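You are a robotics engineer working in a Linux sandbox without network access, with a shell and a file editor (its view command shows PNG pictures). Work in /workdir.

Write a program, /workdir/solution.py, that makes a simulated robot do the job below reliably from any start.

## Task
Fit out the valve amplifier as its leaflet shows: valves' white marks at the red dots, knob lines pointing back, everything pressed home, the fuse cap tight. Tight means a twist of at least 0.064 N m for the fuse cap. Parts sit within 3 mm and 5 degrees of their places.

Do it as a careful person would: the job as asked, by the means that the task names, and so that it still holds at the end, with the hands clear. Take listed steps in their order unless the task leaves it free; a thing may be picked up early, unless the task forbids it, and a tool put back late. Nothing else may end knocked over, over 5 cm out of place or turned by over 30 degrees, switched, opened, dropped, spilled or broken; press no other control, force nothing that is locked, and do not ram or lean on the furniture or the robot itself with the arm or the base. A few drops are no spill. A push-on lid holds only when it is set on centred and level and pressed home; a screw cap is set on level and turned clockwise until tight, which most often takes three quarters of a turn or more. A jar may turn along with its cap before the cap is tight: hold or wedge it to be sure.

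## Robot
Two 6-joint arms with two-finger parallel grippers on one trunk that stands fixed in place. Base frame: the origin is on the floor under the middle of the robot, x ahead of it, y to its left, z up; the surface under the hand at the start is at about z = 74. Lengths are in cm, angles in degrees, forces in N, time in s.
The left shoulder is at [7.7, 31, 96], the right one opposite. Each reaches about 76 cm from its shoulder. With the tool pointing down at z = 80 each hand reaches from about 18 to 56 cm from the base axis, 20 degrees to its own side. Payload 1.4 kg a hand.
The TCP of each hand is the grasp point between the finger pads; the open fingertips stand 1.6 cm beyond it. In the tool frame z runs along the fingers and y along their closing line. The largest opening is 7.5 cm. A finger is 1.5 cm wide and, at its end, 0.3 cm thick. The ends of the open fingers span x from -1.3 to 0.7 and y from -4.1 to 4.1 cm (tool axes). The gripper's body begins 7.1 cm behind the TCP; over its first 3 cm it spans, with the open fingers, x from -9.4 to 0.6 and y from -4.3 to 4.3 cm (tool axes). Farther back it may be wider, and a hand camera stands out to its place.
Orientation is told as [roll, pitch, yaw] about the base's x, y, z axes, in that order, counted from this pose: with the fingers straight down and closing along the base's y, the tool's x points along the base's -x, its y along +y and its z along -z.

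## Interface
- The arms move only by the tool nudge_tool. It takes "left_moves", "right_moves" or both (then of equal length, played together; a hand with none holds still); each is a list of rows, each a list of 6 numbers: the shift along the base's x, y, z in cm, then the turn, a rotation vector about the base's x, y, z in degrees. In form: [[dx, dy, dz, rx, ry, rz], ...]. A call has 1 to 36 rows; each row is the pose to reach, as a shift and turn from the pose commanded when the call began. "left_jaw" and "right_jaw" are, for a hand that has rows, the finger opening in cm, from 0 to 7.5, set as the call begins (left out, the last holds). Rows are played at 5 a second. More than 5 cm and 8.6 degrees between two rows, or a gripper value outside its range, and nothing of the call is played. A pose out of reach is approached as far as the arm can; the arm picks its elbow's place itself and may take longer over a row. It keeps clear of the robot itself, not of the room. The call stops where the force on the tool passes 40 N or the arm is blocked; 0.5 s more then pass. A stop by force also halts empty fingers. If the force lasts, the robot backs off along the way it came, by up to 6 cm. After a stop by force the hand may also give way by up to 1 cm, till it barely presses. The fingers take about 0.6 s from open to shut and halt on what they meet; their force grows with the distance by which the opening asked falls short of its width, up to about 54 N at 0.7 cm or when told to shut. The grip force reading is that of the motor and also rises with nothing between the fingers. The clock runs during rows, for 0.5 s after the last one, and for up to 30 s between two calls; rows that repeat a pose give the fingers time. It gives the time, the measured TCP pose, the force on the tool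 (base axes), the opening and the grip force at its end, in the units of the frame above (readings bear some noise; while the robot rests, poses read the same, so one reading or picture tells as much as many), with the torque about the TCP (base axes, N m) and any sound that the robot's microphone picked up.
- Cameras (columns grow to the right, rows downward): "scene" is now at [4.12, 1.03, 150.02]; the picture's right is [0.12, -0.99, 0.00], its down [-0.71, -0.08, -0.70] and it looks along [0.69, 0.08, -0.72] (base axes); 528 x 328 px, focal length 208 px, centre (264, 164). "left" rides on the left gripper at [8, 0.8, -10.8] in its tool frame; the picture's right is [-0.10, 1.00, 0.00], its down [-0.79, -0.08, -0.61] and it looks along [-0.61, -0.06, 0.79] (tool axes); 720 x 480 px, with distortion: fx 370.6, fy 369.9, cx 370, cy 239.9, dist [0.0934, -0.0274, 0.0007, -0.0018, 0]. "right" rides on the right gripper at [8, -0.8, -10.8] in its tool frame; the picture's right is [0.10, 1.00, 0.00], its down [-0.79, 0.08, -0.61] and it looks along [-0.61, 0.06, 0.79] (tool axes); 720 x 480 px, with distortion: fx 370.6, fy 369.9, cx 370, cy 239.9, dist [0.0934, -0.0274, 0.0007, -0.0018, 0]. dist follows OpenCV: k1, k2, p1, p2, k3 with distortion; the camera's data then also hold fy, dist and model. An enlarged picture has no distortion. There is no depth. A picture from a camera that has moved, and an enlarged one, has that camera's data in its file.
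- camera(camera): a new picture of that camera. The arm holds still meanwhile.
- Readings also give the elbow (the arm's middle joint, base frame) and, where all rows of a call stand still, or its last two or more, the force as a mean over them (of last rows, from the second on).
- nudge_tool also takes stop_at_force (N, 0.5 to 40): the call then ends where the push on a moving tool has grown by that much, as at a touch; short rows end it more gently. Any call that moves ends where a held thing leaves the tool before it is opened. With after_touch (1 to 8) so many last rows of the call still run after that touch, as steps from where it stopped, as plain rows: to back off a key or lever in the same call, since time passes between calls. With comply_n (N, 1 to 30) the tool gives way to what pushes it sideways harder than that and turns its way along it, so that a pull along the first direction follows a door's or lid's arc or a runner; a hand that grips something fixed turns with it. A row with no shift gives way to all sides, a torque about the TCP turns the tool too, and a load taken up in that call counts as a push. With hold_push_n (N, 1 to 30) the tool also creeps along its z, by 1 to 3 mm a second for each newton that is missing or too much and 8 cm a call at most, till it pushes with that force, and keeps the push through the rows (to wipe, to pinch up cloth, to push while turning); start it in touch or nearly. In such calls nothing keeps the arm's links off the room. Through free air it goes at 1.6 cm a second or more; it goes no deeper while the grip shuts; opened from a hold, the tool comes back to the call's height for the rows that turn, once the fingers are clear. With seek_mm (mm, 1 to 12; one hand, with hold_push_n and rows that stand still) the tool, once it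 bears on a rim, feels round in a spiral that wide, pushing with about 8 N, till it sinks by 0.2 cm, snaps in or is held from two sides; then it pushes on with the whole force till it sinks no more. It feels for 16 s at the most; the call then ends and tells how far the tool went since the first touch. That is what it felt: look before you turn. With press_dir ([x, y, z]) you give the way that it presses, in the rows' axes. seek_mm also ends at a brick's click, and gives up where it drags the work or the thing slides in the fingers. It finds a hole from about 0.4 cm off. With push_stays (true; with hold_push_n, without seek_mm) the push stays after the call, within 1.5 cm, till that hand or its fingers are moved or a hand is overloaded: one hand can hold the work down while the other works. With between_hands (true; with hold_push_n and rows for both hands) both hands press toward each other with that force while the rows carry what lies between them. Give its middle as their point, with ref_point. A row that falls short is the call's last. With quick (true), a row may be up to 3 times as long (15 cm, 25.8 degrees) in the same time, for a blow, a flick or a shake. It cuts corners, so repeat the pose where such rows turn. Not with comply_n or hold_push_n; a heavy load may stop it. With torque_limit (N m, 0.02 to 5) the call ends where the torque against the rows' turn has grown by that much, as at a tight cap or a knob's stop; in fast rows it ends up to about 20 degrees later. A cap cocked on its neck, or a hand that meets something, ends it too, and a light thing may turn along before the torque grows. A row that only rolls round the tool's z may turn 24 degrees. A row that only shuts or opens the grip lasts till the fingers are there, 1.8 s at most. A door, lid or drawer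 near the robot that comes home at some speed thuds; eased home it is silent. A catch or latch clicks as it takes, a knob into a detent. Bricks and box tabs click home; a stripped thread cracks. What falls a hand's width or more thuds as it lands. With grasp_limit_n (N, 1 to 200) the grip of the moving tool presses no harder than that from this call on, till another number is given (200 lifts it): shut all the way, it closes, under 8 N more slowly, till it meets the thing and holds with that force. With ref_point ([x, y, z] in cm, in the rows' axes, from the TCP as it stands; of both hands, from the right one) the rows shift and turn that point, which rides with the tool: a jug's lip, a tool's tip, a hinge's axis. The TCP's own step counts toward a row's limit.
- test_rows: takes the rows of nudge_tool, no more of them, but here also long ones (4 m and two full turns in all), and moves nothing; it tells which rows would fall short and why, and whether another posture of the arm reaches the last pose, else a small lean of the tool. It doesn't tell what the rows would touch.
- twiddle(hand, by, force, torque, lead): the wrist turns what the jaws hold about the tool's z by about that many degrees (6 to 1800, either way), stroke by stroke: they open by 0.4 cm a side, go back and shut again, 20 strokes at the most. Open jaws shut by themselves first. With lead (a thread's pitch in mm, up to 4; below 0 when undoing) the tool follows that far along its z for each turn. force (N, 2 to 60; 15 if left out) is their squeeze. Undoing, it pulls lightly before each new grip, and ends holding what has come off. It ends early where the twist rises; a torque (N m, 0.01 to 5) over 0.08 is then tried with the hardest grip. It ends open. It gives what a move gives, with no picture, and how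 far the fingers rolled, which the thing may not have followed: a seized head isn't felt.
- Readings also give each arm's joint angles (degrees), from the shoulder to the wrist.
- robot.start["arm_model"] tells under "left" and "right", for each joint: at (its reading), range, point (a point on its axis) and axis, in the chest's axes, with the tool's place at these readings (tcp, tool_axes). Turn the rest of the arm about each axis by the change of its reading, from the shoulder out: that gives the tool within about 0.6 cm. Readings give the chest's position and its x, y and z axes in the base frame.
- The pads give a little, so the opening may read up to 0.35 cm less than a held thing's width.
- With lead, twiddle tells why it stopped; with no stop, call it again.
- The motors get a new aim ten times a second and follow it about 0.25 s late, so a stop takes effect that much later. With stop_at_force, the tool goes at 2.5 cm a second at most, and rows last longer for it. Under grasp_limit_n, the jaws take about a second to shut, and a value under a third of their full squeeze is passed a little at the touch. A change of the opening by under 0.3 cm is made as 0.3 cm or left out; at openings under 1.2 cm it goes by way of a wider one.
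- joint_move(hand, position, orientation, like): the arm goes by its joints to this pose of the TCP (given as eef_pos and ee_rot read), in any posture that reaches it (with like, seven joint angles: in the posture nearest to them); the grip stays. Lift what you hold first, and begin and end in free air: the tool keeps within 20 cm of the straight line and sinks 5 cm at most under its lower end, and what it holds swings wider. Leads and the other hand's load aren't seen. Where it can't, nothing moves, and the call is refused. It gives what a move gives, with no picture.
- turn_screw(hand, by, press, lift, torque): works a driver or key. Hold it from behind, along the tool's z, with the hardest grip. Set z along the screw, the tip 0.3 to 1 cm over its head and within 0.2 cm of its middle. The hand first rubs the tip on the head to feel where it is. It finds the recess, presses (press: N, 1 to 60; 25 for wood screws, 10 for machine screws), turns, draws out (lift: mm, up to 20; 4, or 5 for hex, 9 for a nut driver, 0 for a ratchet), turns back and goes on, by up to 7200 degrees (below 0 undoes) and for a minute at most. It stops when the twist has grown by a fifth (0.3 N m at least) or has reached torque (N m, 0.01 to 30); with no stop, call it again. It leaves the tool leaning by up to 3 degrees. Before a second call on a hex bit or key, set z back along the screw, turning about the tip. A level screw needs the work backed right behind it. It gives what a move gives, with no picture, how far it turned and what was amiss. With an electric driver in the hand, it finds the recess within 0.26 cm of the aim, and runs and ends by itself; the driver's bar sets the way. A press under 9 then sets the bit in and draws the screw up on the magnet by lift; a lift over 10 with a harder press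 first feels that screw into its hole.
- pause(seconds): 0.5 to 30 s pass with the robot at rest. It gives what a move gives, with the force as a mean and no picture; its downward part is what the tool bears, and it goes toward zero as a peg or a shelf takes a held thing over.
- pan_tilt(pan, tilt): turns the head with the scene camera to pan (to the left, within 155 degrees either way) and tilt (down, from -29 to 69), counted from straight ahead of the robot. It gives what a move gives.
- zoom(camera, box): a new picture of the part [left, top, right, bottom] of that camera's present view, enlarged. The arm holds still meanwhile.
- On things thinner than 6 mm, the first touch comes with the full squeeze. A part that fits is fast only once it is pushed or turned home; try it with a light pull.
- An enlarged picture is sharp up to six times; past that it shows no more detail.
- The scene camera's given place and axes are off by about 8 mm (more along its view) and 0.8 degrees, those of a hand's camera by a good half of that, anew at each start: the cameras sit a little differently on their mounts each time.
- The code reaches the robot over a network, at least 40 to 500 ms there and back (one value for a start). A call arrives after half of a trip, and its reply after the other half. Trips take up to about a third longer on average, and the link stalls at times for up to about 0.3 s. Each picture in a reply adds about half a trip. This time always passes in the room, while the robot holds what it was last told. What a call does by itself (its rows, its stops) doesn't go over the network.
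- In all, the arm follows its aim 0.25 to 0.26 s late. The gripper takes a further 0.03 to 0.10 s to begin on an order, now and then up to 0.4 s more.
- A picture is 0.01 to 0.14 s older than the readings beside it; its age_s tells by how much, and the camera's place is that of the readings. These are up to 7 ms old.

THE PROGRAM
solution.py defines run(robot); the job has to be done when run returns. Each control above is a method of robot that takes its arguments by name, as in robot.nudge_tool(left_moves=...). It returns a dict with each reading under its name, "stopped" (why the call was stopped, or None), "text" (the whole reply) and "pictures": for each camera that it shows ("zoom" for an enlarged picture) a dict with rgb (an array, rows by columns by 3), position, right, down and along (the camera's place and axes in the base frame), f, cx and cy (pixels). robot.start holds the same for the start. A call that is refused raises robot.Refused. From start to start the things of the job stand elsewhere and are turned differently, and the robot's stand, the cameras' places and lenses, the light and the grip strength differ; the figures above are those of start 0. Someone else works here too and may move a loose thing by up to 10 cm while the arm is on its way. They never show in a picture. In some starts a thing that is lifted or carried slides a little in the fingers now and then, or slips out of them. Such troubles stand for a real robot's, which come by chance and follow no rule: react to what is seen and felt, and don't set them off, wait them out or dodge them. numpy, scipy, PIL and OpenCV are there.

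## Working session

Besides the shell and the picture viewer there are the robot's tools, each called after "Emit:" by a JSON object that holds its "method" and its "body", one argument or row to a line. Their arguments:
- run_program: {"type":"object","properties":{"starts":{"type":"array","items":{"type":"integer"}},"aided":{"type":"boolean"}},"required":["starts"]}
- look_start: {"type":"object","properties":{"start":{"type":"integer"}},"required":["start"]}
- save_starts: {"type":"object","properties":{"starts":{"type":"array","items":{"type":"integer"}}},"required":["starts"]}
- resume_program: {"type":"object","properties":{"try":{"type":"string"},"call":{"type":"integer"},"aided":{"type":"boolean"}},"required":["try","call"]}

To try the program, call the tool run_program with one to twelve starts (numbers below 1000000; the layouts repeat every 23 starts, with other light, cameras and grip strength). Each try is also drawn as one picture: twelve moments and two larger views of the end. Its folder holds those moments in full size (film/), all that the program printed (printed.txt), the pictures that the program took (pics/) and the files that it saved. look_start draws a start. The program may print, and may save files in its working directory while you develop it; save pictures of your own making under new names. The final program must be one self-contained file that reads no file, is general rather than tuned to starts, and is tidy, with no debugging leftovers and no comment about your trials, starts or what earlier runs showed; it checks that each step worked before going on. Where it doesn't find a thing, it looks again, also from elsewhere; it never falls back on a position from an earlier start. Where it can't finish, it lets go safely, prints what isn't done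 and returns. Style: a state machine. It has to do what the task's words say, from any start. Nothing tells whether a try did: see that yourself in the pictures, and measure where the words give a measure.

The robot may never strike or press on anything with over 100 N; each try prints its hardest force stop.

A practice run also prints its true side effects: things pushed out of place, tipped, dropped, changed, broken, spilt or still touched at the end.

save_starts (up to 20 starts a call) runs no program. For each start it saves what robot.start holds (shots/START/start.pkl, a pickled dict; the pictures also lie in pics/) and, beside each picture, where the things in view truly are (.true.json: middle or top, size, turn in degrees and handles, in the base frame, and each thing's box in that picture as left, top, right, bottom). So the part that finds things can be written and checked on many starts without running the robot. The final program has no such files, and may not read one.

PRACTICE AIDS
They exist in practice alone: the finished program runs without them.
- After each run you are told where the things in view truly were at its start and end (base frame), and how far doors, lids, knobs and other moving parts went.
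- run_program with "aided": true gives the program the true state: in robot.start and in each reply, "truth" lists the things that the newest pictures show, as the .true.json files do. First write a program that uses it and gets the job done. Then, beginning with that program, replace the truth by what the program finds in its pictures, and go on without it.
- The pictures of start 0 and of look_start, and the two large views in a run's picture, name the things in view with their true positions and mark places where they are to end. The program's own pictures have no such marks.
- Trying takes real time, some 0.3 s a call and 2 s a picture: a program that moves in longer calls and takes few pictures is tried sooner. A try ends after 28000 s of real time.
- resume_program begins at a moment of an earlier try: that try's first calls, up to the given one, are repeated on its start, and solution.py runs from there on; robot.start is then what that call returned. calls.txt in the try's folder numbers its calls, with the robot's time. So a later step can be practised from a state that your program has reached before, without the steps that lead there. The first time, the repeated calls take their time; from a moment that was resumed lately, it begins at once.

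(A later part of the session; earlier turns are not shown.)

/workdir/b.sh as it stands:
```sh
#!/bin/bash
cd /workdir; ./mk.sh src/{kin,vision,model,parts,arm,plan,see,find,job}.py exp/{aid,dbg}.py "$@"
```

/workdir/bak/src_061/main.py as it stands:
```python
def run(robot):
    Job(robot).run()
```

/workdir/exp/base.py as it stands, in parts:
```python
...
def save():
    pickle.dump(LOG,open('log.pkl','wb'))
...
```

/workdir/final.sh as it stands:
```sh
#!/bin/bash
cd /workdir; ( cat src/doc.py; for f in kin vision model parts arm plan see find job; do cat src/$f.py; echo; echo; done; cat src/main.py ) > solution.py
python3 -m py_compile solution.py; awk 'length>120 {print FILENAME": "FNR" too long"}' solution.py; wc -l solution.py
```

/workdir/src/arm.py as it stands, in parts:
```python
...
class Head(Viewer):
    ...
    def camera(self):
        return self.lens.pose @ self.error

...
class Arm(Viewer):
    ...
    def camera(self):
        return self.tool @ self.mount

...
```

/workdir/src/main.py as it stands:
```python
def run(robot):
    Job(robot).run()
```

Emit:
{"method": "run_program", "body": {
  "starts": [1003,20417,35588,48211,77702,123457,250019,333341,480126,612345,777781,905112],
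  "aided": false
}}

```text
start 1003: the program ran to its end; ended at 763 s after 583 calls; force stops 0; side effects: none; picture: runs/063_start1003/film.png
truly, at the start (base frame, cm): black output valve middle [21.5, -46.0, 79.9], turned -108.0 degrees; red rectifier valve middle [26.3, -51.4, 79.6], turned -158.0 degrees; valve shield middle [58.1, -28.9, 78.8], turned -156.0 degrees; fuse cap middle [44.8, -11.0, 75.1], turned -166.0 degrees; large knob middle [35.3, -19.0, 74.9], turned -67.0 degrees; small knob middle [10.0, -63.8, 74.9], turned -167.0 degrees; valve amplifier middle [39.6, -36.8, 79.7], turned -135.0 degrees; valve block middle [21.2, -51.1, 75.0], turned -138.0 degrees; amplifier leaflet middle [59.9, -52.7, 87.3], turned -124.0 degrees; fuse block middle [52.8, -25.1, 74.8], turned -126.0 degrees; black key middle [58.1, -10.0, 75.3], turned -134.0 degrees; white f key middle [63.4, -8.3, 74.8], turned -136.0 degrees
truly, at the end (base frame, cm): black output valve middle [37.3, -38.8, 84.9], turned -135.0 degrees; black output valve middle [41.4, -34.7, 84.9], turned -135.0 degrees; red rectifier valve middle [33.2, -42.9, 84.6], turned -135.0 degrees; valve shield middle [45.7, -30.4, 84.0], turned -133.0 degrees; fuse cap middle [29.3, -38.5, 81.6], turned 108.0 degrees; large knob middle [35.4, -32.5, 80.4], turned -136.0 degrees; small knob middle [39.7, -28.1, 80.4], turned -135.0 degrees; valve block middle [21.1, -51.1, 75.0], turned -138.0 degrees; valve amplifier middle [39.6, -36.8, 79.7], turned -135.0 degrees
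All parts are fitted.

start 20417: the program ran to its end; ended at 803 s after 608 calls; force stops 0; side effects: none; picture: runs/063_start20417/film.png
truly, at the start (base frame, cm): small driver valve middle [44.8, -25.0, 79.0], turned -52.0 degrees; black output valve middle [45.6, -17.8, 79.9], turned -67.0 degrees; black output valve middle [51.9, -25.8, 79.9], turned -137.0 degrees; red rectifier valve middle [52.8, -18.7, 79.6], turned -117.0 degrees; valve shield middle [60.9, 23.1, 78.8], turned -72.0 degrees; fuse cap middle [42.7, 29.6, 75.1], turned -108.0 degrees; large knob middle [37.3, 12.7, 74.9], turned -23.0 degrees; small knob middle [51.3, -37.6, 74.9], turned -120.0 degrees; black key middle [48.2, 34.0, 75.3], turned -89.0 degrees; white high c key middle [50.7, 44.4, 74.8], turned -91.0 degrees; white d key middle [50.7, 49.8, 74.8], turned -92.0 degrees; white f key middle [50.7, 39.0, 74.8], turned -91.0 degrees; white a key middle [50.7, 55.2, 74.8], turned -92.0 degrees; black key middle [60.0, 34.0, 75.3], turned -88.0 degrees; fuse block middle [53.3, 22.3, 74.8], turned -89.0 degrees; valve block middle [48.8, -21.8, 75.0], turned -97.0 degrees
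truly, at the end (base frame, cm): black output valve middle [53.8, -1.1, 84.9], turned -90.0 degrees; black output valve middle [53.8, 4.7, 84.9], turned -90.0 degrees; red rectifier valve middle [53.8, -6.9, 84.6], turned -90.0 degrees; valve shield middle [53.8, 10.8, 84.0], turned -69.0 degrees; fuse cap middle [48.0, -6.5, 81.6], turned -128.0 degrees; large knob middle [48.0, 2.0, 80.4], turned -90.0 degrees; small knob middle [48.0, 8.2, 80.4], turned -90.0 degrees; black key middle [48.2, 34.0, 75.3], turned -89.0 degrees; white f key middle [50.7, 39.0, 74.8], turned -91.0 degrees; white high c key middle [50.7, 44.4, 74.8], turned -91.0 degrees; white d key middle [50.7, 49.8, 74.8], turned -92.0 degrees; white a key middle [50.7, 55.2, 74.8], turned -92.0 degrees; valve block middle [48.7, -21.8, 75.0], turned -97.0 degrees; fuse block middle [53.3, 22.4, 74.8], turned -89.0 degrees; black key middle [60.0, 34.0, 75.3], turned -88.0 degrees
All parts are fitted.

start 35588: the program ran to its end; ended at 911 s after 558 calls; force stops 0; side effects: none; picture: runs/063_start35588/film.png
truly, at the start (base frame, cm): glass fuse middle [54.8, 21.0, 76.0], turned -92.0 degrees; small driver valve middle [49.7, -24.4, 79.0], turned -33.0 degrees; black output valve middle [48.2, -17.4, 79.9], turned -48.0 degrees; black output valve middle [56.7, -22.9, 79.9], turned -118.0 degrees; red rectifier valve middle [55.3, -15.9, 79.6], turned -98.0 degrees; valve shield middle [62.3, 22.7, 78.8], turned -126.0 degrees; fuse cap middle [48.4, 21.3, 75.1], turned -113.0 degrees; large knob middle [42.6, 21.0, 74.9], turned -16.0 degrees; small knob middle [38.4, -28.9, 74.9], turned -125.0 degrees; white d key middle [50.7, 49.8, 74.8], turned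 -92.0 degrees; white high c key middle [50.7, 44.4, 74.8], turned -91.0 degrees; black key middle [48.2, 34.0, 75.3], turned -89.0 degrees; white f key middle [50.7, 39.0, 74.8], turned -91.0 degrees; white a key middle [50.7, 55.2, 74.8], turned -92.0 degrees; black key middle [60.0, 34.0, 75.3], turned -88.0 degrees; fuse block middle [54.8, 21.0, 74.8], turned -92.0 degrees
truly, at the end (base frame, cm): black output valve middle [53.8, -1.1, 84.9], turned -90.0 degrees; black output valve middle [53.8, 4.7, 84.9], turned -90.0 degrees; red rectifier valve middle [53.8, -6.9, 84.6], turned -90.0 degrees; valve shield middle [53.8, 10.8, 84.0], turned -124.0 degrees; fuse cap middle [48.0, -6.5, 81.6], turned -118.0 degrees; large knob middle [48.0, 2.0, 80.4], turned -90.0 degrees; small knob middle [48.0, 8.2, 80.4], turned -90.0 degrees; black key middle [48.2, 34.0, 75.3], turned -89.0 degrees; white high c key middle [50.7, 44.4, 74.8], turned -91.0 degrees; white f key middle [50.7, 39.0, 74.8], turned -91.0 degrees; white d key middle [50.7, 49.8, 74.8], turned -92.0 degrees; white a key middle [50.7, 55.2, 74.8], turned -92.0 degrees; valve block middle [52.3, -20.2, 75.0], turned -78.0 degrees; black key middle [60.0, 34.0, 75.3], turned -88.0 degrees; fuse block middle [54.5, 21.1, 74.8], turned -92.0 degrees
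All parts are fitted.

start 48211: the program ran to its end; ended at 892 s after 564 calls; force stops 0; side effects: none; picture: runs/063_start48211/film.png
truly, at the start (base frame, cm): glass fuse middle [54.0, 21.7, 76.0], turned -86.0 degrees; small driver valve middle [45.4, -24.7, 79.0], turned -53.0 degrees; black output valve middle [46.4, -17.5, 79.9], turned -68.0 degrees; black output valve middle [52.6, -25.6, 79.9], turned -138.0 degrees; red rectifier valve middle [53.5, -18.5, 79.6], turned -118.0 degrees; valve shield middle [61.5, 25.5, 78.8], turned -95.0 degrees; fuse cap middle [55.1, 27.5, 75.1], turned -61.0 degrees; large knob middle [43.8, 20.9, 74.9], turned -38.0 degrees; small knob middle [49.6, -35.7, 74.9], turned -164.0 degrees; valve block middle [49.5, -21.6, 75.0], turned -98.0 degrees; black key middle [48.2, 34.0, 75.3], turned -89.0 degrees; white high c key middle [50.7, 44.4, 74.8], turned -91.0 degrees; white d key middle [50.7, 49.8, 74.8], turned -92.0 degrees; white f key middle [50.7, 39.0, 74.8], turned -91.0 degrees; white a key middle [50.7, 55.2, 74.8], turned -92.0 degrees; valve amplifier middle [54.0, 2.0, 79.7], turned -90.0 degrees
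truly, at the end (base frame, cm): black output valve middle [53.8, -1.1, 84.9], turned -90.0 degrees; black output valve middle [53.8, 4.7, 84.9], turned -90.0 degrees; red rectifier valve middle [53.8, -6.9, 84.6], turned -90.0 degrees; valve shield middle [53.8, 10.8, 84.0], turned -104.0 degrees; fuse cap middle [48.0, -6.5, 81.6], turned -72.0 degrees; large knob middle [48.0, 2.0, 80.4], turned -90.0 degrees; small knob middle [48.0, 8.2, 80.4], turned -89.0 degrees; black key middle [48.2, 34.0, 75.3], turned -89.0 degrees; white f key middle [50.7, 39.0, 74.8], turned -91.0 degrees; white high c key middle [50.7, 44.4, 74.8], turned -91.0 degrees; white d key middle [50.7, 49.8, 74.8], turned -92.0 degrees; white a key middle [50.7, 55.2, 74.8], turned -92.0 degrees; valve block middle [49.3, -21.6, 75.0], turned -98.0 degrees; black key middle [60.0, 34.0, 75.3], turned -88.0 degrees; fuse block middle [53.9, 21.6, 74.8], turned -86.0 degrees
All parts are fitted.

start 77702: the program ran to its end; ended at 1078 s after 743 calls; force stops 0; side effects: none; picture: runs/063_start77702/film.png
truly, at the start (base frame, cm): small driver valve middle [39.4, -22.9, 79.0], turned -64.0 degrees; black output valve middle [41.8, -16.1, 79.9], turned -79.0 degrees; black output valve middle [46.2, -25.3, 79.9], turned -149.0 degrees; red rectifier valve middle [48.6, -18.5, 79.6], turned -129.0 degrees; valve shield middle [63.6, 20.5, 78.8], turned -89.0 degrees; fuse cap middle [40.5, 25.4, 75.1], turned -64.0 degrees; large knob middle [41.4, 18.9, 74.9], turned -8.0 degrees; small knob middle [58.8, -29.7, 74.9], turned -92.0 degrees; valve amplifier middle [54.0, 2.0, 79.7], turned -90.0 degrees; black key middle [48.2, 34.0, 75.3], turned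 -89.0 degrees; valve block middle [44.0, -20.7, 75.0], turned -109.0 degrees; white f key middle [50.7, 39.0, 74.8], turned -91.0 degrees; black key middle [60.0, 34.0, 75.3], turned -88.0 degrees
truly, at the end (base frame, cm): black output valve middle [53.8, -1.1, 84.9], turned -90.0 degrees; black output valve middle [53.8, 4.7, 84.9], turned -90.0 degrees; red rectifier valve middle [53.8, -6.9, 84.6], turned -90.0 degrees; valve shield middle [53.8, 10.8, 84.0], turned -84.0 degrees; fuse cap middle [48.0, -6.5, 81.6], turned -69.0 degrees; large knob middle [48.0, 2.0, 80.4], turned -90.0 degrees; small knob middle [48.0, 8.2, 80.4], turned -89.0 degrees; black key middle [48.2, 34.0, 75.3], turned -89.0 degrees; white f key middle [50.7, 39.0, 74.8], turned -91.0 degrees; white high c key middle [50.7, 44.4, 74.8], turned -91.0 degrees; white d key middle [50.7, 49.8, 74.8], turned -92.0 degrees; white a key middle [50.7, 55.2, 74.8], turned -92.0 degrees; valve block middle [43.8, -20.6, 75.0], turned -110.0 degrees; black key middle [60.0, 34.0, 75.3], turned -88.0 degrees; fuse block middle [57.5, 24.8, 74.8], turned -91.0 degrees
driver: the part does not go in
All parts are fitted.

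start 123457: the program ran to its end; ended at 944 s after 540 calls; force stops 0; side effects: none; picture: runs/063_start123457/film.png
truly, at the start (base frame, cm): small driver valve middle [44.8, -25.0, 79.0], turned -52.0 degrees; black output valve middle [45.6, -17.8, 79.9], turned -67.0 degrees; black output valve middle [51.9, -25.8, 79.9], turned -137.0 degrees; red rectifier valve middle [52.8, -18.7, 79.6], turned -117.0 degrees; valve shield middle [60.9, 23.1, 78.8], turned -72.0 degrees; fuse cap middle [42.7, 29.6, 75.1], turned -108.0 degrees; large knob middle [37.3, 12.7, 74.9], turned -23.0 degrees; small knob middle [51.3, -37.6, 74.9], turned -120.0 degrees; valve amplifier middle [54.0, 2.0, 79.7], turned -90.0 degrees; fuse block middle [53.3, 22.3, 74.8], turned -89.0 degrees; black key middle [48.2, 34.0, 75.3], turned -89.0 degrees; valve block middle [48.8, -21.8, 75.0], turned -97.0 degrees
truly, at the end (base frame, cm): black output valve middle [53.8, -1.1, 84.9], turned -90.0 degrees; black output valve middle [53.8, 4.7, 84.9], turned -90.0 degrees; red rectifier valve middle [53.8, -6.9, 84.6], turned -90.0 degrees; valve shield middle [53.8, 10.8, 84.0], turned -68.0 degrees; fuse cap middle [48.0, -6.5, 81.6], turned -130.0 degrees; large knob middle [48.0, 2.0, 80.4], turned -90.0 degrees; small knob middle [48.0, 8.2, 80.4], turned -90.0 degrees; black key middle [48.2, 34.0, 75.3], turned -89.0 degrees; white f key middle [50.7, 39.0, 74.8], turned -91.0 degrees; white high c key middle [50.7, 44.4, 74.8], turned -91.0 degrees; white d key middle [50.7, 49.8, 74.8], turned -92.0 degrees; white a key middle [50.7, 55.2, 74.8], turned -92.0 degrees; valve block middle [48.6, -21.8, 75.0], turned -97.0 degrees;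 fuse block middle [53.1, 22.3, 74.8], turned -89.0 degrees; black key middle [60.0, 34.0, 75.3], turned -88.0 degrees
All parts are fitted.

start 250019: the program ran to its end; ended at 820 s after 618 calls; force stops 0; side effects: none; picture: runs/063_start250019/film.png
truly, at the start (base frame, cm): small driver valve middle [46.1, -26.6, 79.0], turned -44.0 degrees; black output valve middle [45.9, -19.4, 79.9], turned -59.0 degrees; black output valve middle [53.3, -26.4, 79.9], turned -129.0 degrees; red rectifier valve middle [53.1, -19.2, 79.6], turned -109.0 degrees; valve shield middle [64.9, 24.3, 78.8], turned -70.0 degrees; fuse cap middle [46.0, 27.8, 75.1], turned -72.0 degrees; large knob middle [44.6, 21.4, 74.9], turned -56.0 degrees; small knob middle [38.9, -28.9, 74.9], turned -154.0 degrees; white d key middle [50.7, 49.8, 74.8], turned -92.0 degrees; white high c key middle [50.7, 44.4, 74.8], turned -91.0 degrees; black key middle [48.2, 34.0, 75.3], turned -89.0 degrees; white f key middle [50.7, 39.0, 74.8], turned -91.0 degrees; white a key middle [50.7, 55.2, 74.8], turned -92.0 degrees; valve block middle [49.6, -22.9, 75.0], turned -89.0 degrees; black key middle [60.0, 34.0, 75.3], turned -88.0 degrees; fuse block middle [58.4, 25.4, 74.8], turned -97.0 degrees
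truly, at the end (base frame, cm): black output valve middle [53.8, -1.1, 84.9], turned -90.0 degrees; black output valve middle [53.8, 4.7, 84.9], turned -90.0 degrees; red rectifier valve middle [53.8, -6.9, 84.6], turned -90.0 degrees; valve shield middle [53.8, 10.8, 84.0], turned -82.0 degrees; fuse cap middle [48.0, -6.5, 81.6], turned -90.0 degrees; large knob middle [48.0, 2.0, 80.4], turned -90.0 degrees; small knob middle [48.0, 8.2, 80.4], turned -90.0 degrees; black key middle [48.2, 34.0, 75.3], turned -89.0 degrees; white f key middle [50.7, 39.0, 74.8], turned -91.0 degrees; white high c key middle [50.7, 44.4, 74.8], turned -91.0 degrees; white d key middle [50.7, 49.8, 74.8], turned -92.0 degrees; white a key middle [50.7, 55.2, 74.8], turned -92.0 degrees; valve block middle [49.4, -22.9, 75.0], turned -89.0 degrees; black key middle [60.0, 34.0, 75.3], turned -88.0 degrees; fuse block middle [58.4, 25.4, 74.8], turned -97.0 degrees
large knob: it is not where it was
All parts are fitted.

start 333341: the program ran to its end; ended at 859 s after 601 calls; force stops 1, the hardest at 40 N; side effects: none; picture: runs/063_start333341/film.png
truly, at the start (base frame, cm): small driver valve middle [46.5, -26.2, 79.0], turned -31.0 degrees; black output valve middle [44.8, -19.2, 79.9], turned -46.0 degrees; black output valve middle [53.5, -24.4, 79.9], turned -116.0 degrees; red rectifier valve middle [51.8, -17.4, 79.6], turned -96.0 degrees; valve shield middle [63.8, 21.8, 78.8], turned -102.0 degrees; fuse cap middle [37.4, 20.3, 75.1], turned -62.0 degrees; large knob middle [49.3, 20.7, 74.9], turned -29.0 degrees; small knob middle [56.8, -34.0, 74.9], turned -163.0 degrees; black key middle [48.2, 34.0, 75.3], turned -89.0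 degrees; white f key middle [50.7, 39.0, 74.8], turned -91.0 degrees; white high c key middle [50.7, 44.4, 74.8], turned -91.0 degrees; white d key middle [50.7, 49.8, 74.8], turned -92.0 degrees; white a key middle [50.7, 55.2, 74.8], turned -92.0 degrees; black key middle [60.0, 34.0, 75.3], turned -88.0 degrees; valve block middle [49.1, -21.8, 75.0], turned -76.0 degrees; fuse block middle [56.9, 21.5, 74.8], turned -117.0 degrees
truly, at the end (base frame, cm): black output valve middle [53.8, -1.1, 84.9], turned -90.0 degrees; black output valve middle [53.8, 4.7, 84.9], turned -90.0 degrees; red rectifier valve middle [53.8, -6.9, 84.6], turned -90.0 degrees; valve shield middle [53.8, 10.8, 84.0], turned -108.0 degrees; fuse cap middle [48.0, -6.5, 81.6], turned -112.0 degrees; large knob middle [48.0, 2.0, 80.4], turned -91.0 degrees; small knob middle [48.0, 8.2, 80.4], turned -90.0 degrees; black key middle [48.2, 34.0, 75.3], turned -89.0 degrees; white f key middle [50.7, 39.0, 74.8], turned -91.0 degrees; white high c key middle [50.7, 44.4, 74.8], turned -91.0 degrees; white d key middle [50.7, 49.8, 74.8], turned -92.0 degrees; white a key middle [50.7, 55.2, 74.8], turned -92.0 degrees; valve block middle [49.0, -21.9, 75.0], turned -76.0 degrees; black key middle [60.0, 34.0, 75.3], turned -88.0 degrees; fuse block middle [56.8, 21.6, 74.8], turned -117.0 degrees
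All parts are fitted.

start 480126: the program ran to its end; ended at 762 s after 592 calls; force stops 0; side effects: none; picture: runs/063_start480126/film.png
truly, at the start (base frame, cm): glass fuse middle [51.3, 20.5, 76.0], turned -62.0 degrees; small driver valve middle [50.2, -24.6, 79.0], turned -49.0 degrees; black output valve middle [50.8, -17.4, 79.9], turned -64.0 degrees; black output valve middle [57.4, -25.1, 79.9], turned -134.0 degrees; red rectifier valve middle [57.9, -17.9, 79.6], turned -114.0 degrees; valve shield middle [61.9, 21.6, 78.8], turned -117.0 degrees; fuse cap middle [41.7, 20.7, 75.1], turned -99.0 degrees; large knob middle [39.9, 15.9, 74.9], turned -57.0 degrees; small knob middle [41.2, -31.3, 74.9], turned -162.0 degrees; white d key middle [50.7, 49.8, 74.8], turned -92.0 degrees; white high c key middle [50.7, 44.4, 74.8], turned -91.0 degrees; black key middle [48.2, 34.0, 75.3], turned -89.0 degrees; white f key middle [50.7, 39.0, 74.8], turned -91.0 degrees; white a key middle [50.7, 55.2, 74.8], turned -92.0 degrees; black key middle [60.0, 34.0, 75.3], turned -88.0 degrees; fuse block middle [51.3, 20.5, 74.8], turned -62.0 degrees
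truly, at the end (base frame, cm): black output valve middle [53.8, -1.1, 84.9], turned -90.0 degrees; black output valve middle [53.8, 4.7, 84.9], turned -90.0 degrees; red rectifier valve middle [53.8, -6.9, 84.6], turned -90.0 degrees; valve shield middle [53.8, 10.8, 84.0], turned -113.0 degrees; fuse cap middle [48.0, -6.5, 81.6], turned -114.0 degrees; large knob middle [48.0, 2.0, 80.4], turned -89.0 degrees; small knob middle [48.0, 8.2, 80.4], turned -91.0 degrees; black key middle [48.2, 34.0, 75.3], turned -89.0 degrees; white high c key middle [50.7, 44.4, 74.8], turned -91.0 degrees; white d key middle [50.7, 49.8, 74.8], turned -92.0 degrees; white f key middle [50.7, 39.0, 74.8], turned -91.0 degrees; white a key middle [50.7, 55.2, 74.8], turned -92.0 degrees; valve block middle [53.9, -21.2, 75.0], turned -94.0 degrees; fuse block middle [51.3, 20.6, 74.8], turned -62.0 degrees; black key middle [60.0, 34.0, 75.3], turned -88.0 degrees
All parts are fitted.

start 612345: the program ran to its end; ended at 825 s after 534 calls; force stops 0; side effects: none; picture: runs/063_start612345/film.png
truly, at the start (base frame, cm): small driver valve middle [44.8, -25.0, 79.0], turned -52.0 degrees; black output valve middle [45.6, -17.8, 79.9], turned -67.0 degrees; black output valve middle [51.9, -25.8, 79.9], turned -137.0 degrees; red rectifier valve middle [52.8, -18.7, 79.6], turned -117.0 degrees; fuse cap middle [42.7, 29.6, 75.1], turned -108.0 degrees; large knob middle [37.3, 12.7, 74.9], turned -23.0 degrees; small knob middle [51.3, -37.6, 74.9], turned -120.0 degrees; valve amplifier middle [54.0, 2.0, 79.7], turned -90.0 degrees; black key middle [48.2, 34.0, 75.3], turned -89.0 degrees; valve block middle [48.8, -21.8, 75.0], turned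 -97.0 degrees
truly, at the end (base frame, cm): black output valve middle [53.8, -1.1, 84.9], turned -90.0 degrees; black output valve middle [53.8, 4.7, 84.9], turned -90.0 degrees; red rectifier valve middle [53.8, -6.9, 84.6], turned -90.0 degrees; valve shield middle [53.8, 10.8, 84.0], turned -68.0 degrees; fuse cap middle [48.0, -6.5, 81.6], turned -128.0 degrees; large knob middle [48.0, 2.0, 80.4], turned -90.0 degrees; small knob middle [48.0, 8.2, 80.4], turned -90.0 degrees; black key middle [48.2, 34.0, 75.3], turned -89.0 degrees; white f key middle [50.7, 39.0, 74.8], turned -91.0 degrees; white high c key middle [50.7, 44.4, 74.8], turned -91.0 degrees; white d key middle [50.7, 49.8, 74.8], turned -92.0 degrees; white a key middle [50.7, 55.2, 74.8], turned -92.0 degrees; valve block middle [48.7, -21.8, 75.0], turned -97.0 degrees; fuse block middle [53.3, 22.3, 74.8], turned -89.0 degrees; black key middle [60.0, 34.0, 75.3], turned -88.0 degrees
All parts are fitted.

start 777781: the program ran to its end; ended at 947 s after 610 calls; force stops 0; side effects: none; picture: runs/063_start777781/film.png
truly, at the start (base frame, cm): glass fuse middle [26.5, 54.3, 76.0], turned -33.0 degrees; small driver valve middle [57.8, 21.6, 79.0], turned 0.0 degrees; black output valve middle [52.7, 26.7, 79.9], turned -15.0 degrees; black output valve middle [62.9, 26.6, 79.9], turned -85.0 degrees; red rectifier valve middle [57.8, 31.8, 79.6], turned -65.0 degrees; valve shield middle [23.5, 62.3, 78.8], turned -52.0 degrees; fuse cap middle [18.9, 53.4, 75.1], turned -76.0 degrees; large knob middle [19.5, 47.1, 74.9], turned -26.0 degrees; small knob middle [44.8, 13.2, 74.9], turned -79.0 degrees; valve amplifier middle [36.8, 39.6, 79.7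], turned -45.0 degrees; fuse block middle [26.5, 54.3, 74.8], turned -33.0 degrees; valve block middle [57.8, 26.7, 75.0], turned -45.0 degrees; amplifier leaflet middle [53.5, 58.9, 87.3], turned -46.0 degrees
truly, at the end (base frame, cm): black output valve middle [38.8, 37.3, 84.9], turned -45.0 degrees; black output valve middle [34.7, 41.4, 84.9], turned -45.0 degrees; red rectifier valve middle [42.9, 33.1, 84.6], turned -45.0 degrees; valve shield middle [30.4, 45.7, 84.0], turned -81.0 degrees; fuse cap middle [38.5, 29.3, 81.6], turned -51.0 degrees; large knob middle [32.5, 35.4, 80.4], turned -45.0 degrees; small knob middle [28.1, 39.7, 80.4], turned -44.0 degrees; white f key middle [8.3, 63.4, 74.8], turned -46.0 degrees; white high c key middle [4.5, 67.2, 74.8], turned -46.0 degrees; black key middle [18.4, 66.5, 75.3], turned -43.0 degrees; white d key middle [0.7, 71.1, 74.8], turned -47.0 degrees; fuse block middle [26.5, 54.1, 74.8], turned -34.0 degrees; white a key middle [-3.2, 74.9, 74.8], turned -47.0 degrees; valve amplifier middle [36.8, 39.6, 79.7], turned -45.0 degrees
All parts are fitted.

start 905112: the program ran to its end; ended at 939 s after 562 calls; force stops 0; side effects: none; picture: runs/063_start905112/film.png
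truly, at the start (base frame, cm): small driver valve middle [44.8, -25.0, 79.0], turned -52.0 degrees; black output valve middle [45.6, -17.8, 79.9], turned -67.0 degrees; black output valve middle [51.9, -25.8, 79.9], turned -137.0 degrees; red rectifier valve middle [52.8, -18.7, 79.6], turned -117.0 degrees; valve shield middle [60.9, 23.1, 78.8], turned -72.0 degrees; fuse cap middle [42.7, 29.6, 75.1], turned -108.0 degrees; large knob middle [37.3, 12.7, 74.9], turned -23.0 degrees; small knob middle [51.3, -37.6, 74.9], turned -120.0 degrees; valve amplifier middle [54.0, 2.0, 79.7], turned -90.0 degrees; fuse block middle [53.3, 22.3, 74.8], turned -89.0 degrees; black key middle [48.2, 34.0, 75.3], turned -89.0 degrees; white f key middle [50.7, 39.0, 74.8], turned -91.0 degrees; valve block middle [48.8, -21.8, 75.0], turned -97.0 degrees; black key middle [60.0, 34.0, 75.3], turned -88.0 degrees
truly, at the end (base frame, cm): black output valve middle [53.8, -1.1, 84.9], turned -90.0 degrees; black output valve middle [53.8, 4.7, 84.9], turned -90.0 degrees; red rectifier valve middle [53.8, -6.9, 84.6], turned -90.0 degrees; valve shield middle [53.8, 10.8, 84.0], turned -66.0 degrees; fuse cap middle [48.0, -6.5, 81.6], turned -128.0 degrees; large knob middle [48.0, 2.0, 80.4], turned -90.0 degrees; small knob middle [48.0, 8.2, 80.4], turned -90.0 degrees; black key middle [48.2, 34.0, 75.3], turned -89.0 degrees; white f key middle [50.7, 39.0, 74.8], turned -91.0 degrees; white high c key middle [50.7, 44.4, 74.8], turned -91.0 degrees; white d key middle [50.7, 49.8, 74.8], turned -92.0 degrees; white a key middle [50.7, 55.2, 74.8], turned -92.0 degrees; valve block middle [48.6, -21.8, 75.0], turned -97.0 degrees; fuse block middle [53.2, 22.5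, 74.8], turned -89.0 degrees; black key middle [60.0, 34.0, 75.3], turned -88.0 degrees
All parts are fitted.
```

```bash
cd /workdir && cmp solution.py bak/final_061.py && echo same
grep -v -E "^[0-9]+ [0-9.]+ s (nudge_tool|camera|zoom|pan_tilt|joint_move)$" runs/063_start333341/calls.txt | head -5; grep -n pan_tilt runs/063_start77702/calls.txt | tr '\n' ';'; echo; ls runs/063_start77702/pics/*.png | xargs -n1 basename | sed 's/.png//' | awk -F_ '$1>200 && $1<520' | tr '\n' ' '; echo; cat runs/063_start333341/printed.txt; grep -n pan_tilt runs/063_start333341/calls.txt | tr '\n' ';'; echo; grep -n joint_move runs/063_start333341/calls.txt | cut -d: -f2 | cut -d' ' -f1 | tr '\n' ' '
```

```text
same
2:2 5.1 s pan_tilt;5:5 7.3 s pan_tilt;9:9 10.2 s pan_tilt;80:80 118.5 s pan_tilt;127:127 185.5 s pan_tilt;179:179 257.7 s pan_tilt;287:287 410.3 s pan_tilt;397:397 569.8 s pan_tilt;456:456 641.6 s pan_tilt;497:497 701.2 s pan_tilt;663:663 966.8 s pan_tilt;702:702 1021.2 s pan_tilt;
206_right 210_scene 211_zoom 212_zoom 216_left 218_left 223_left 229_left 230_zoom 234_left 235_zoom 239_left 243_left 251_left 252_zoom 254_left 258_left 264_left 265_zoom 268_left 277_left 278_zoom 280_left 283_left 290_left 291_zoom 294_left 297_left 306_left 307_zoom 311_left 313_left 316_left 326_scene 327_zoom 328_zoom 330_left 331_zoom 334_left 335_zoom 338_left 346_left 347_zoom 352_left 353_zoom 358_left 359_zoom 366_left 367_zoom 370_left 377_left 378_zoom 384_left 385_zoom 390_left 391_zoom 397_left 398_zoom 401_left 404_left 411_left 412_zoom 417_left 418_zoom 424_left 425_zoom 430_left 431_zoom 438_left 442_scene 443_zoom 444_zoom 448_left 451_left 457_left 467_left 468_zoom 473_left 474_zoom 476_left 480_left 481_zoom 484_left 487_left 490_left 492_left 500_left 503_scene 504_zoom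 505_zoom 509_left 513_left 516_left 
All parts are fitted.
1:1 1.7 s pan_tilt;4:4 3.8 s pan_tilt;8:8 6.5 s pan_tilt;128:128 152.4 s pan_tilt;171:171 215.8 s pan_tilt;214:214 279.9 s pan_tilt;271:271 361.7 s pan_tilt;329:329 434.4 s pan_tilt;369:369 489.9 s pan_tilt;498:498 703.3 s pan_tilt;536:536 757.0 s pan_tilt;565:565 811.6 s pan_tilt;
20 21 26 27 115 121 132 133 164 175 176 207 218 219 223 224 259 264 275 276 281 282 322 333 334 373 374 502 503 529 540 541 569 570 595 
```

```bash
cd /workdir && python3 - <<'EOF'
from PIL import Image, ImageDraw
P='/workdir/runs/063_start77702/pics/'
names=['234_left','235_zoom','291_zoom','316_left','430_left','431_zoom','438_left','473_left']
im=Image.new('RGB',(4*400,2*300))
for i,n in enumerate(names):
    a=Image.open(P+n+'.png').convert('RGB').rotate(180)
    if 'left' in n: a=a.crop((150,130,550,430))
    a=a.resize((400,300),Image.LANCZOS); a=a.point(lambda v:int(255*(v/255)**0.7)); ImageDraw.Draw(a).text((4,4),n,fill=(255,255,0)); im.paste(a,(i%4*400,i//4*300))
im.save('/workdir/view/a.png')
EOF
```

```text
(no output)
```

View /workdir/view/a.png

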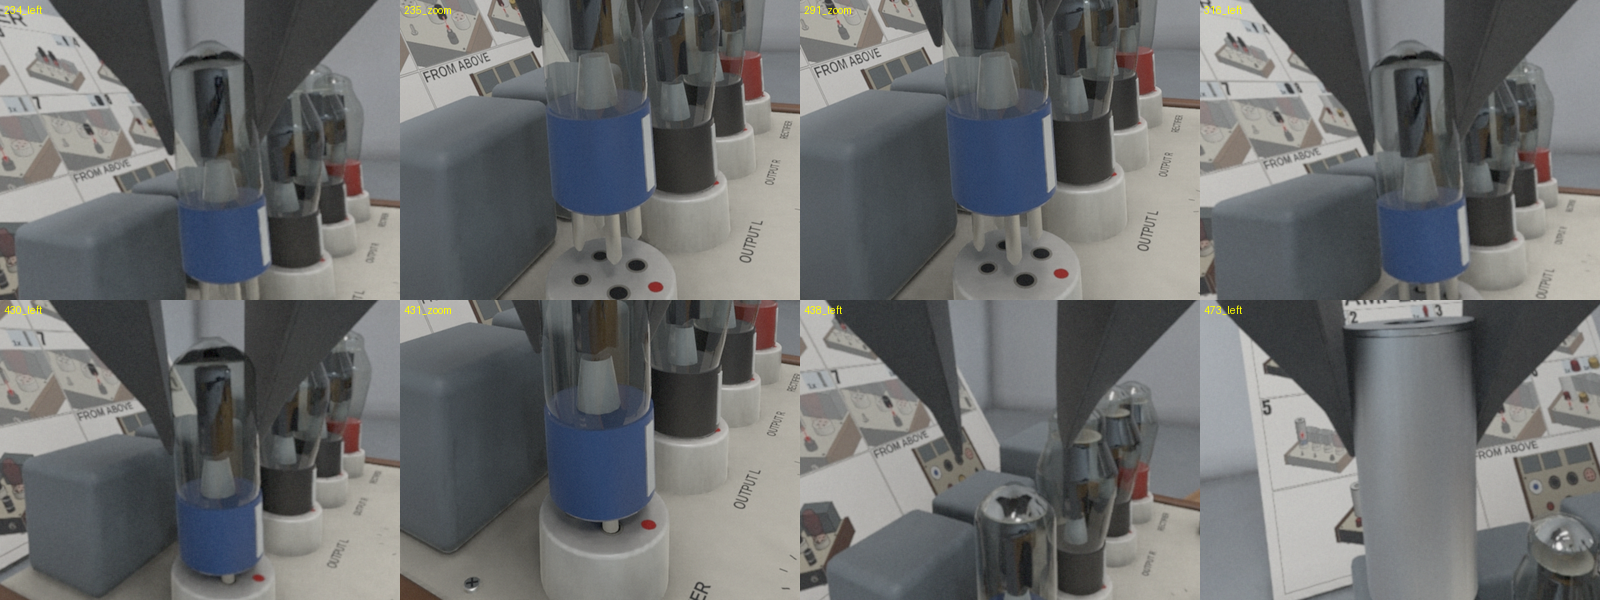

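```bash
cd /workdir && cat > solution.py <<'EOF'
def run(robot):
    r = robot.camera(camera="scene")
    print([(t["name"], t["centre"], t["yaw"], t["tilt"]) for t in r["truth"] if "driver" in t["name"]])
EOF
sed -n 380,398p runs/063_start77702/calls.txt | tr '\n' ';'
```

```text
380 542.1 s nudge_tool;381 542.3 s camera;382 545.0 s zoom;383 547.6 s nudge_tool;384 548.5 s joint_move;385 549.6 s nudge_tool;386 550.7 s nudge_tool;387 550.9 s camera;388 553.7 s zoom;389 556.2 s nudge_tool;390 557.1 s joint_move;391 558.2 s nudge_tool;392 559.3 s nudge_tool;393 561.0 s nudge_tool;394 563.1 s nudge_tool;395 563.3 s camera;396 568.6 s nudge_tool;397 569.8 s pan_tilt;398 569.9 s camera;
```

Emit:
{"method": "resume_program", "body": {
  "try": "063_start77702",
  "call": 398,
  "aided": true
}}

```text
start 77702: the program ran to its end; ended at 570 s after 1 calls; force stops 0; side effects: none; picture: runs/064_start77702/film.png
truly, at the start (base frame, cm): small driver valve middle [39.4, -22.9, 79.0], turned -64.0 degrees; black output valve middle [41.8, -16.1, 79.9], turned -79.0 degrees; black output valve middle [46.2, -25.3, 79.9], turned -149.0 degrees; red rectifier valve middle [48.6, -18.5, 79.6], turned -129.0 degrees; valve shield middle [63.6, 20.5, 78.8], turned -89.0 degrees; fuse cap middle [40.5, 25.4, 75.1], turned -64.0 degrees; large knob middle [41.4, 18.9, 74.9], turned -8.0 degrees; small knob middle [58.8, -29.7, 74.9], turned -92.0 degrees; valve amplifier middle [54.0, 2.0, 79.7], turned -90.0 degrees; black key middle [48.2, 34.0, 75.3], turned -89.0 degrees; valve block middle [44.0, -20.7, 75.0], turned -109.0 degrees; white f key middle [50.7, 39.0, 74.8], turned -91.0 degrees; black key middle [60.0, 34.0, 75.3], turned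 -88.0 degrees
truly, at the end (base frame, cm): small driver valve middle [53.8, 10.8, 83.9], turned -90.0 degrees; black output valve middle [53.8, -1.1, 84.9], turned -90.0 degrees; black output valve middle [53.8, 4.7, 84.9], turned -90.0 degrees; red rectifier valve middle [53.8, -6.9, 84.6], turned -90.0 degrees; valve shield middle [63.6, 20.5, 78.8], turned -89.0 degrees; fuse cap middle [40.5, 25.4, 75.1], turned -64.0 degrees; large knob middle [41.4, 18.9, 74.9], turned -8.0 degrees; small knob middle [58.8, -29.7, 74.9], turned -92.0 degrees; black key middle [48.2, 34.0, 75.3], turned -89.0 degrees; white f key middle [50.7, 39.0, 74.8], turned -91.0 degrees; white high c key middle [50.7, 44.4, 74.8], turned -91.0 degrees; white d key middle [50.7, 49.8, 74.8], turned -92.0 degrees; white a key middle [50.7, 55.2, 74.8], turned -92.0 degrees; valve block middle [43.8, -20.6, 75.0], turned -110.0 degrees; black key middle [60.0, 34.0, 75.3], turned -88.0 degrees; fuse block middle [57.7, 24.7, 74.8], turned -91.0 degrees
[('small driver valve', [53.8, 10.8, 83.9], -90.0, 1)]
```

```bash
cd /workdir && cp bak/final_061.py solution.py && cat exp/f1.py
```

```text
def run(robot):
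    j=Job(robot); JOB[0]=j; drive(j)
```

```bash
cd /workdir; ./b.sh exp/f1.py
```

```text
(no output)
```

Emit:
{"method": "run_program", "body": {
  "starts": [77702,333341],
  "aided": true
}}

```text
start 77702: the program ran to its end; ended at 973 s after 688 calls; force stops 0; side effects: none; picture: runs/065_start77702/film.png
truly, at the start (base frame, cm): small driver valve middle [39.4, -22.9, 79.0], turned -64.0 degrees; black output valve middle [41.8, -16.1, 79.9], turned -79.0 degrees; black output valve middle [46.2, -25.3, 79.9], turned -149.0 degrees; red rectifier valve middle [48.6, -18.5, 79.6], turned -129.0 degrees; valve shield middle [63.6, 20.5, 78.8], turned -89.0 degrees; fuse cap middle [40.5, 25.4, 75.1], turned -64.0 degrees; large knob middle [41.4, 18.9, 74.9], turned -8.0 degrees; small knob middle [58.8, -29.7, 74.9], turned -92.0 degrees; valve amplifier middle [54.0, 2.0, 79.7], turned -90.0 degrees; black key middle [48.2, 34.0, 75.3], turned -89.0 degrees; valve block middle [44.0, -20.7, 75.0], turned -109.0 degrees; white f key middle [50.7, 39.0, 74.8], turned -91.0 degrees; black key middle [60.0, 34.0, 75.3], turned -88.0 degrees
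truly, at the end (base frame, cm): black output valve middle [53.8, -1.1, 84.9], turned -90.0 degrees; black output valve middle [53.8, 4.7, 84.9], turned -90.0 degrees; red rectifier valve middle [53.8, -6.9, 84.6], turned -90.0 degrees; valve shield middle [53.8, 10.8, 84.0], turned -84.0 degrees; fuse cap middle [48.0, -6.5, 81.6], turned -68.0 degrees; large knob middle [48.0, 2.0, 80.4], turned -90.0 degrees; small knob middle [48.0, 8.2, 80.4], turned -90.0 degrees; black key middle [48.2, 34.0, 75.3], turned -89.0 degrees; white f key middle [50.7, 39.0, 74.8], turned -91.0 degrees; white high c key middle [50.7, 44.4, 74.8], turned -91.0 degrees; white d key middle [50.7, 49.8, 74.8], turned -92.0 degrees; white a key middle [50.7, 55.2, 74.8], turned -92.0 degrees; valve block middle [43.9, -20.6, 75.0], turned -110.0 degrees; black key middle [60.0, 34.0, 75.3], turned -88.0 degrees; fuse block middle [57.5, 24.9, 74.8], turned -91.0 degrees
driver: the part does not go in
All parts are fitted.

start 333341: the program ran to its end; ended at 825 s after 576 calls; force stops 0; side effects: none; picture: runs/065_start333341/film.png
truly, at the start (base frame, cm): small driver valve middle [46.5, -26.2, 79.0], turned -31.0 degrees; black output valve middle [44.8, -19.2, 79.9], turned -46.0 degrees; black output valve middle [53.5, -24.4, 79.9], turned -116.0 degrees; red rectifier valve middle [51.8, -17.4, 79.6], turned -96.0 degrees; valve shield middle [63.8, 21.8, 78.8], turned -102.0 degrees; fuse cap middle [37.4, 20.3, 75.1], turned -62.0 degrees; large knob middle [49.3, 20.7, 74.9], turned -29.0 degrees; small knob middle [56.8, -34.0, 74.9], turned -163.0 degrees; black key middle [48.2, 34.0, 75.3], turned -89.0 degrees; white f key middle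 [50.7, 39.0, 74.8], turned -91.0 degrees; white high c key middle [50.7, 44.4, 74.8], turned -91.0 degrees; white d key middle [50.7, 49.8, 74.8], turned -92.0 degrees; white a key middle [50.7, 55.2, 74.8], turned -92.0 degrees; black key middle [60.0, 34.0, 75.3], turned -88.0 degrees; valve block middle [49.1, -21.8, 75.0], turned -76.0 degrees; fuse block middle [56.9, 21.5, 74.8], turned -117.0 degrees
truly, at the end (base frame, cm): black output valve middle [53.8, -1.1, 84.9], turned -90.0 degrees; black output valve middle [53.8, 4.7, 84.9], turned -90.0 degrees; red rectifier valve middle [53.8, -6.9, 84.6], turned -90.0 degrees; valve shield middle [53.8, 10.8, 84.0], turned -117.0 degrees; fuse cap middle [48.0, -6.5, 81.6], turned -112.0 degrees; large knob middle [48.0, 2.0, 80.4], turned -90.0 degrees; small knob middle [48.0, 8.2, 80.4], turned -91.0 degrees; black key middle [48.2, 34.0, 75.3], turned -89.0 degrees; white f key middle [50.7, 39.0, 74.8], turned -91.0 degrees; white high c key middle [50.7, 44.4, 74.8], turned -91.0 degrees; white d key middle [50.7, 49.8, 74.8], turned -92.0 degrees; white a key middle [50.7, 55.2, 74.8], turned -92.0 degrees; valve block middle [49.0, -21.8, 75.0], turned -76.0 degrees; black key middle [60.0, 34.0, 75.3], turned -88.0 degrees; fuse block middle [56.9, 21.5, 74.8], turned -117.0 degrees
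large knob: it is not where it was
All parts are fitted.
```

```bash
cd /workdir && cp bak/final_061.py solution.py; python3 tools/sum.py 065 | cut -c1-220 | head -30
```

```text
065_start333341 looks 0  | rectifier pr1 | driver ins2 insp1 | cap 10 0.03 0.11 0.29 0.28
     #530 TROUBLE reach large knob Trouble('it is not where it was')
065_start77702 looks 0  | rectifier pr1 insp1 | driver ins6 | fuse ins1 | cap 12 0.06 0.09 0.4 0.38
     #308 TROUBLE back_off driver Trouble('the part does not go in')
```

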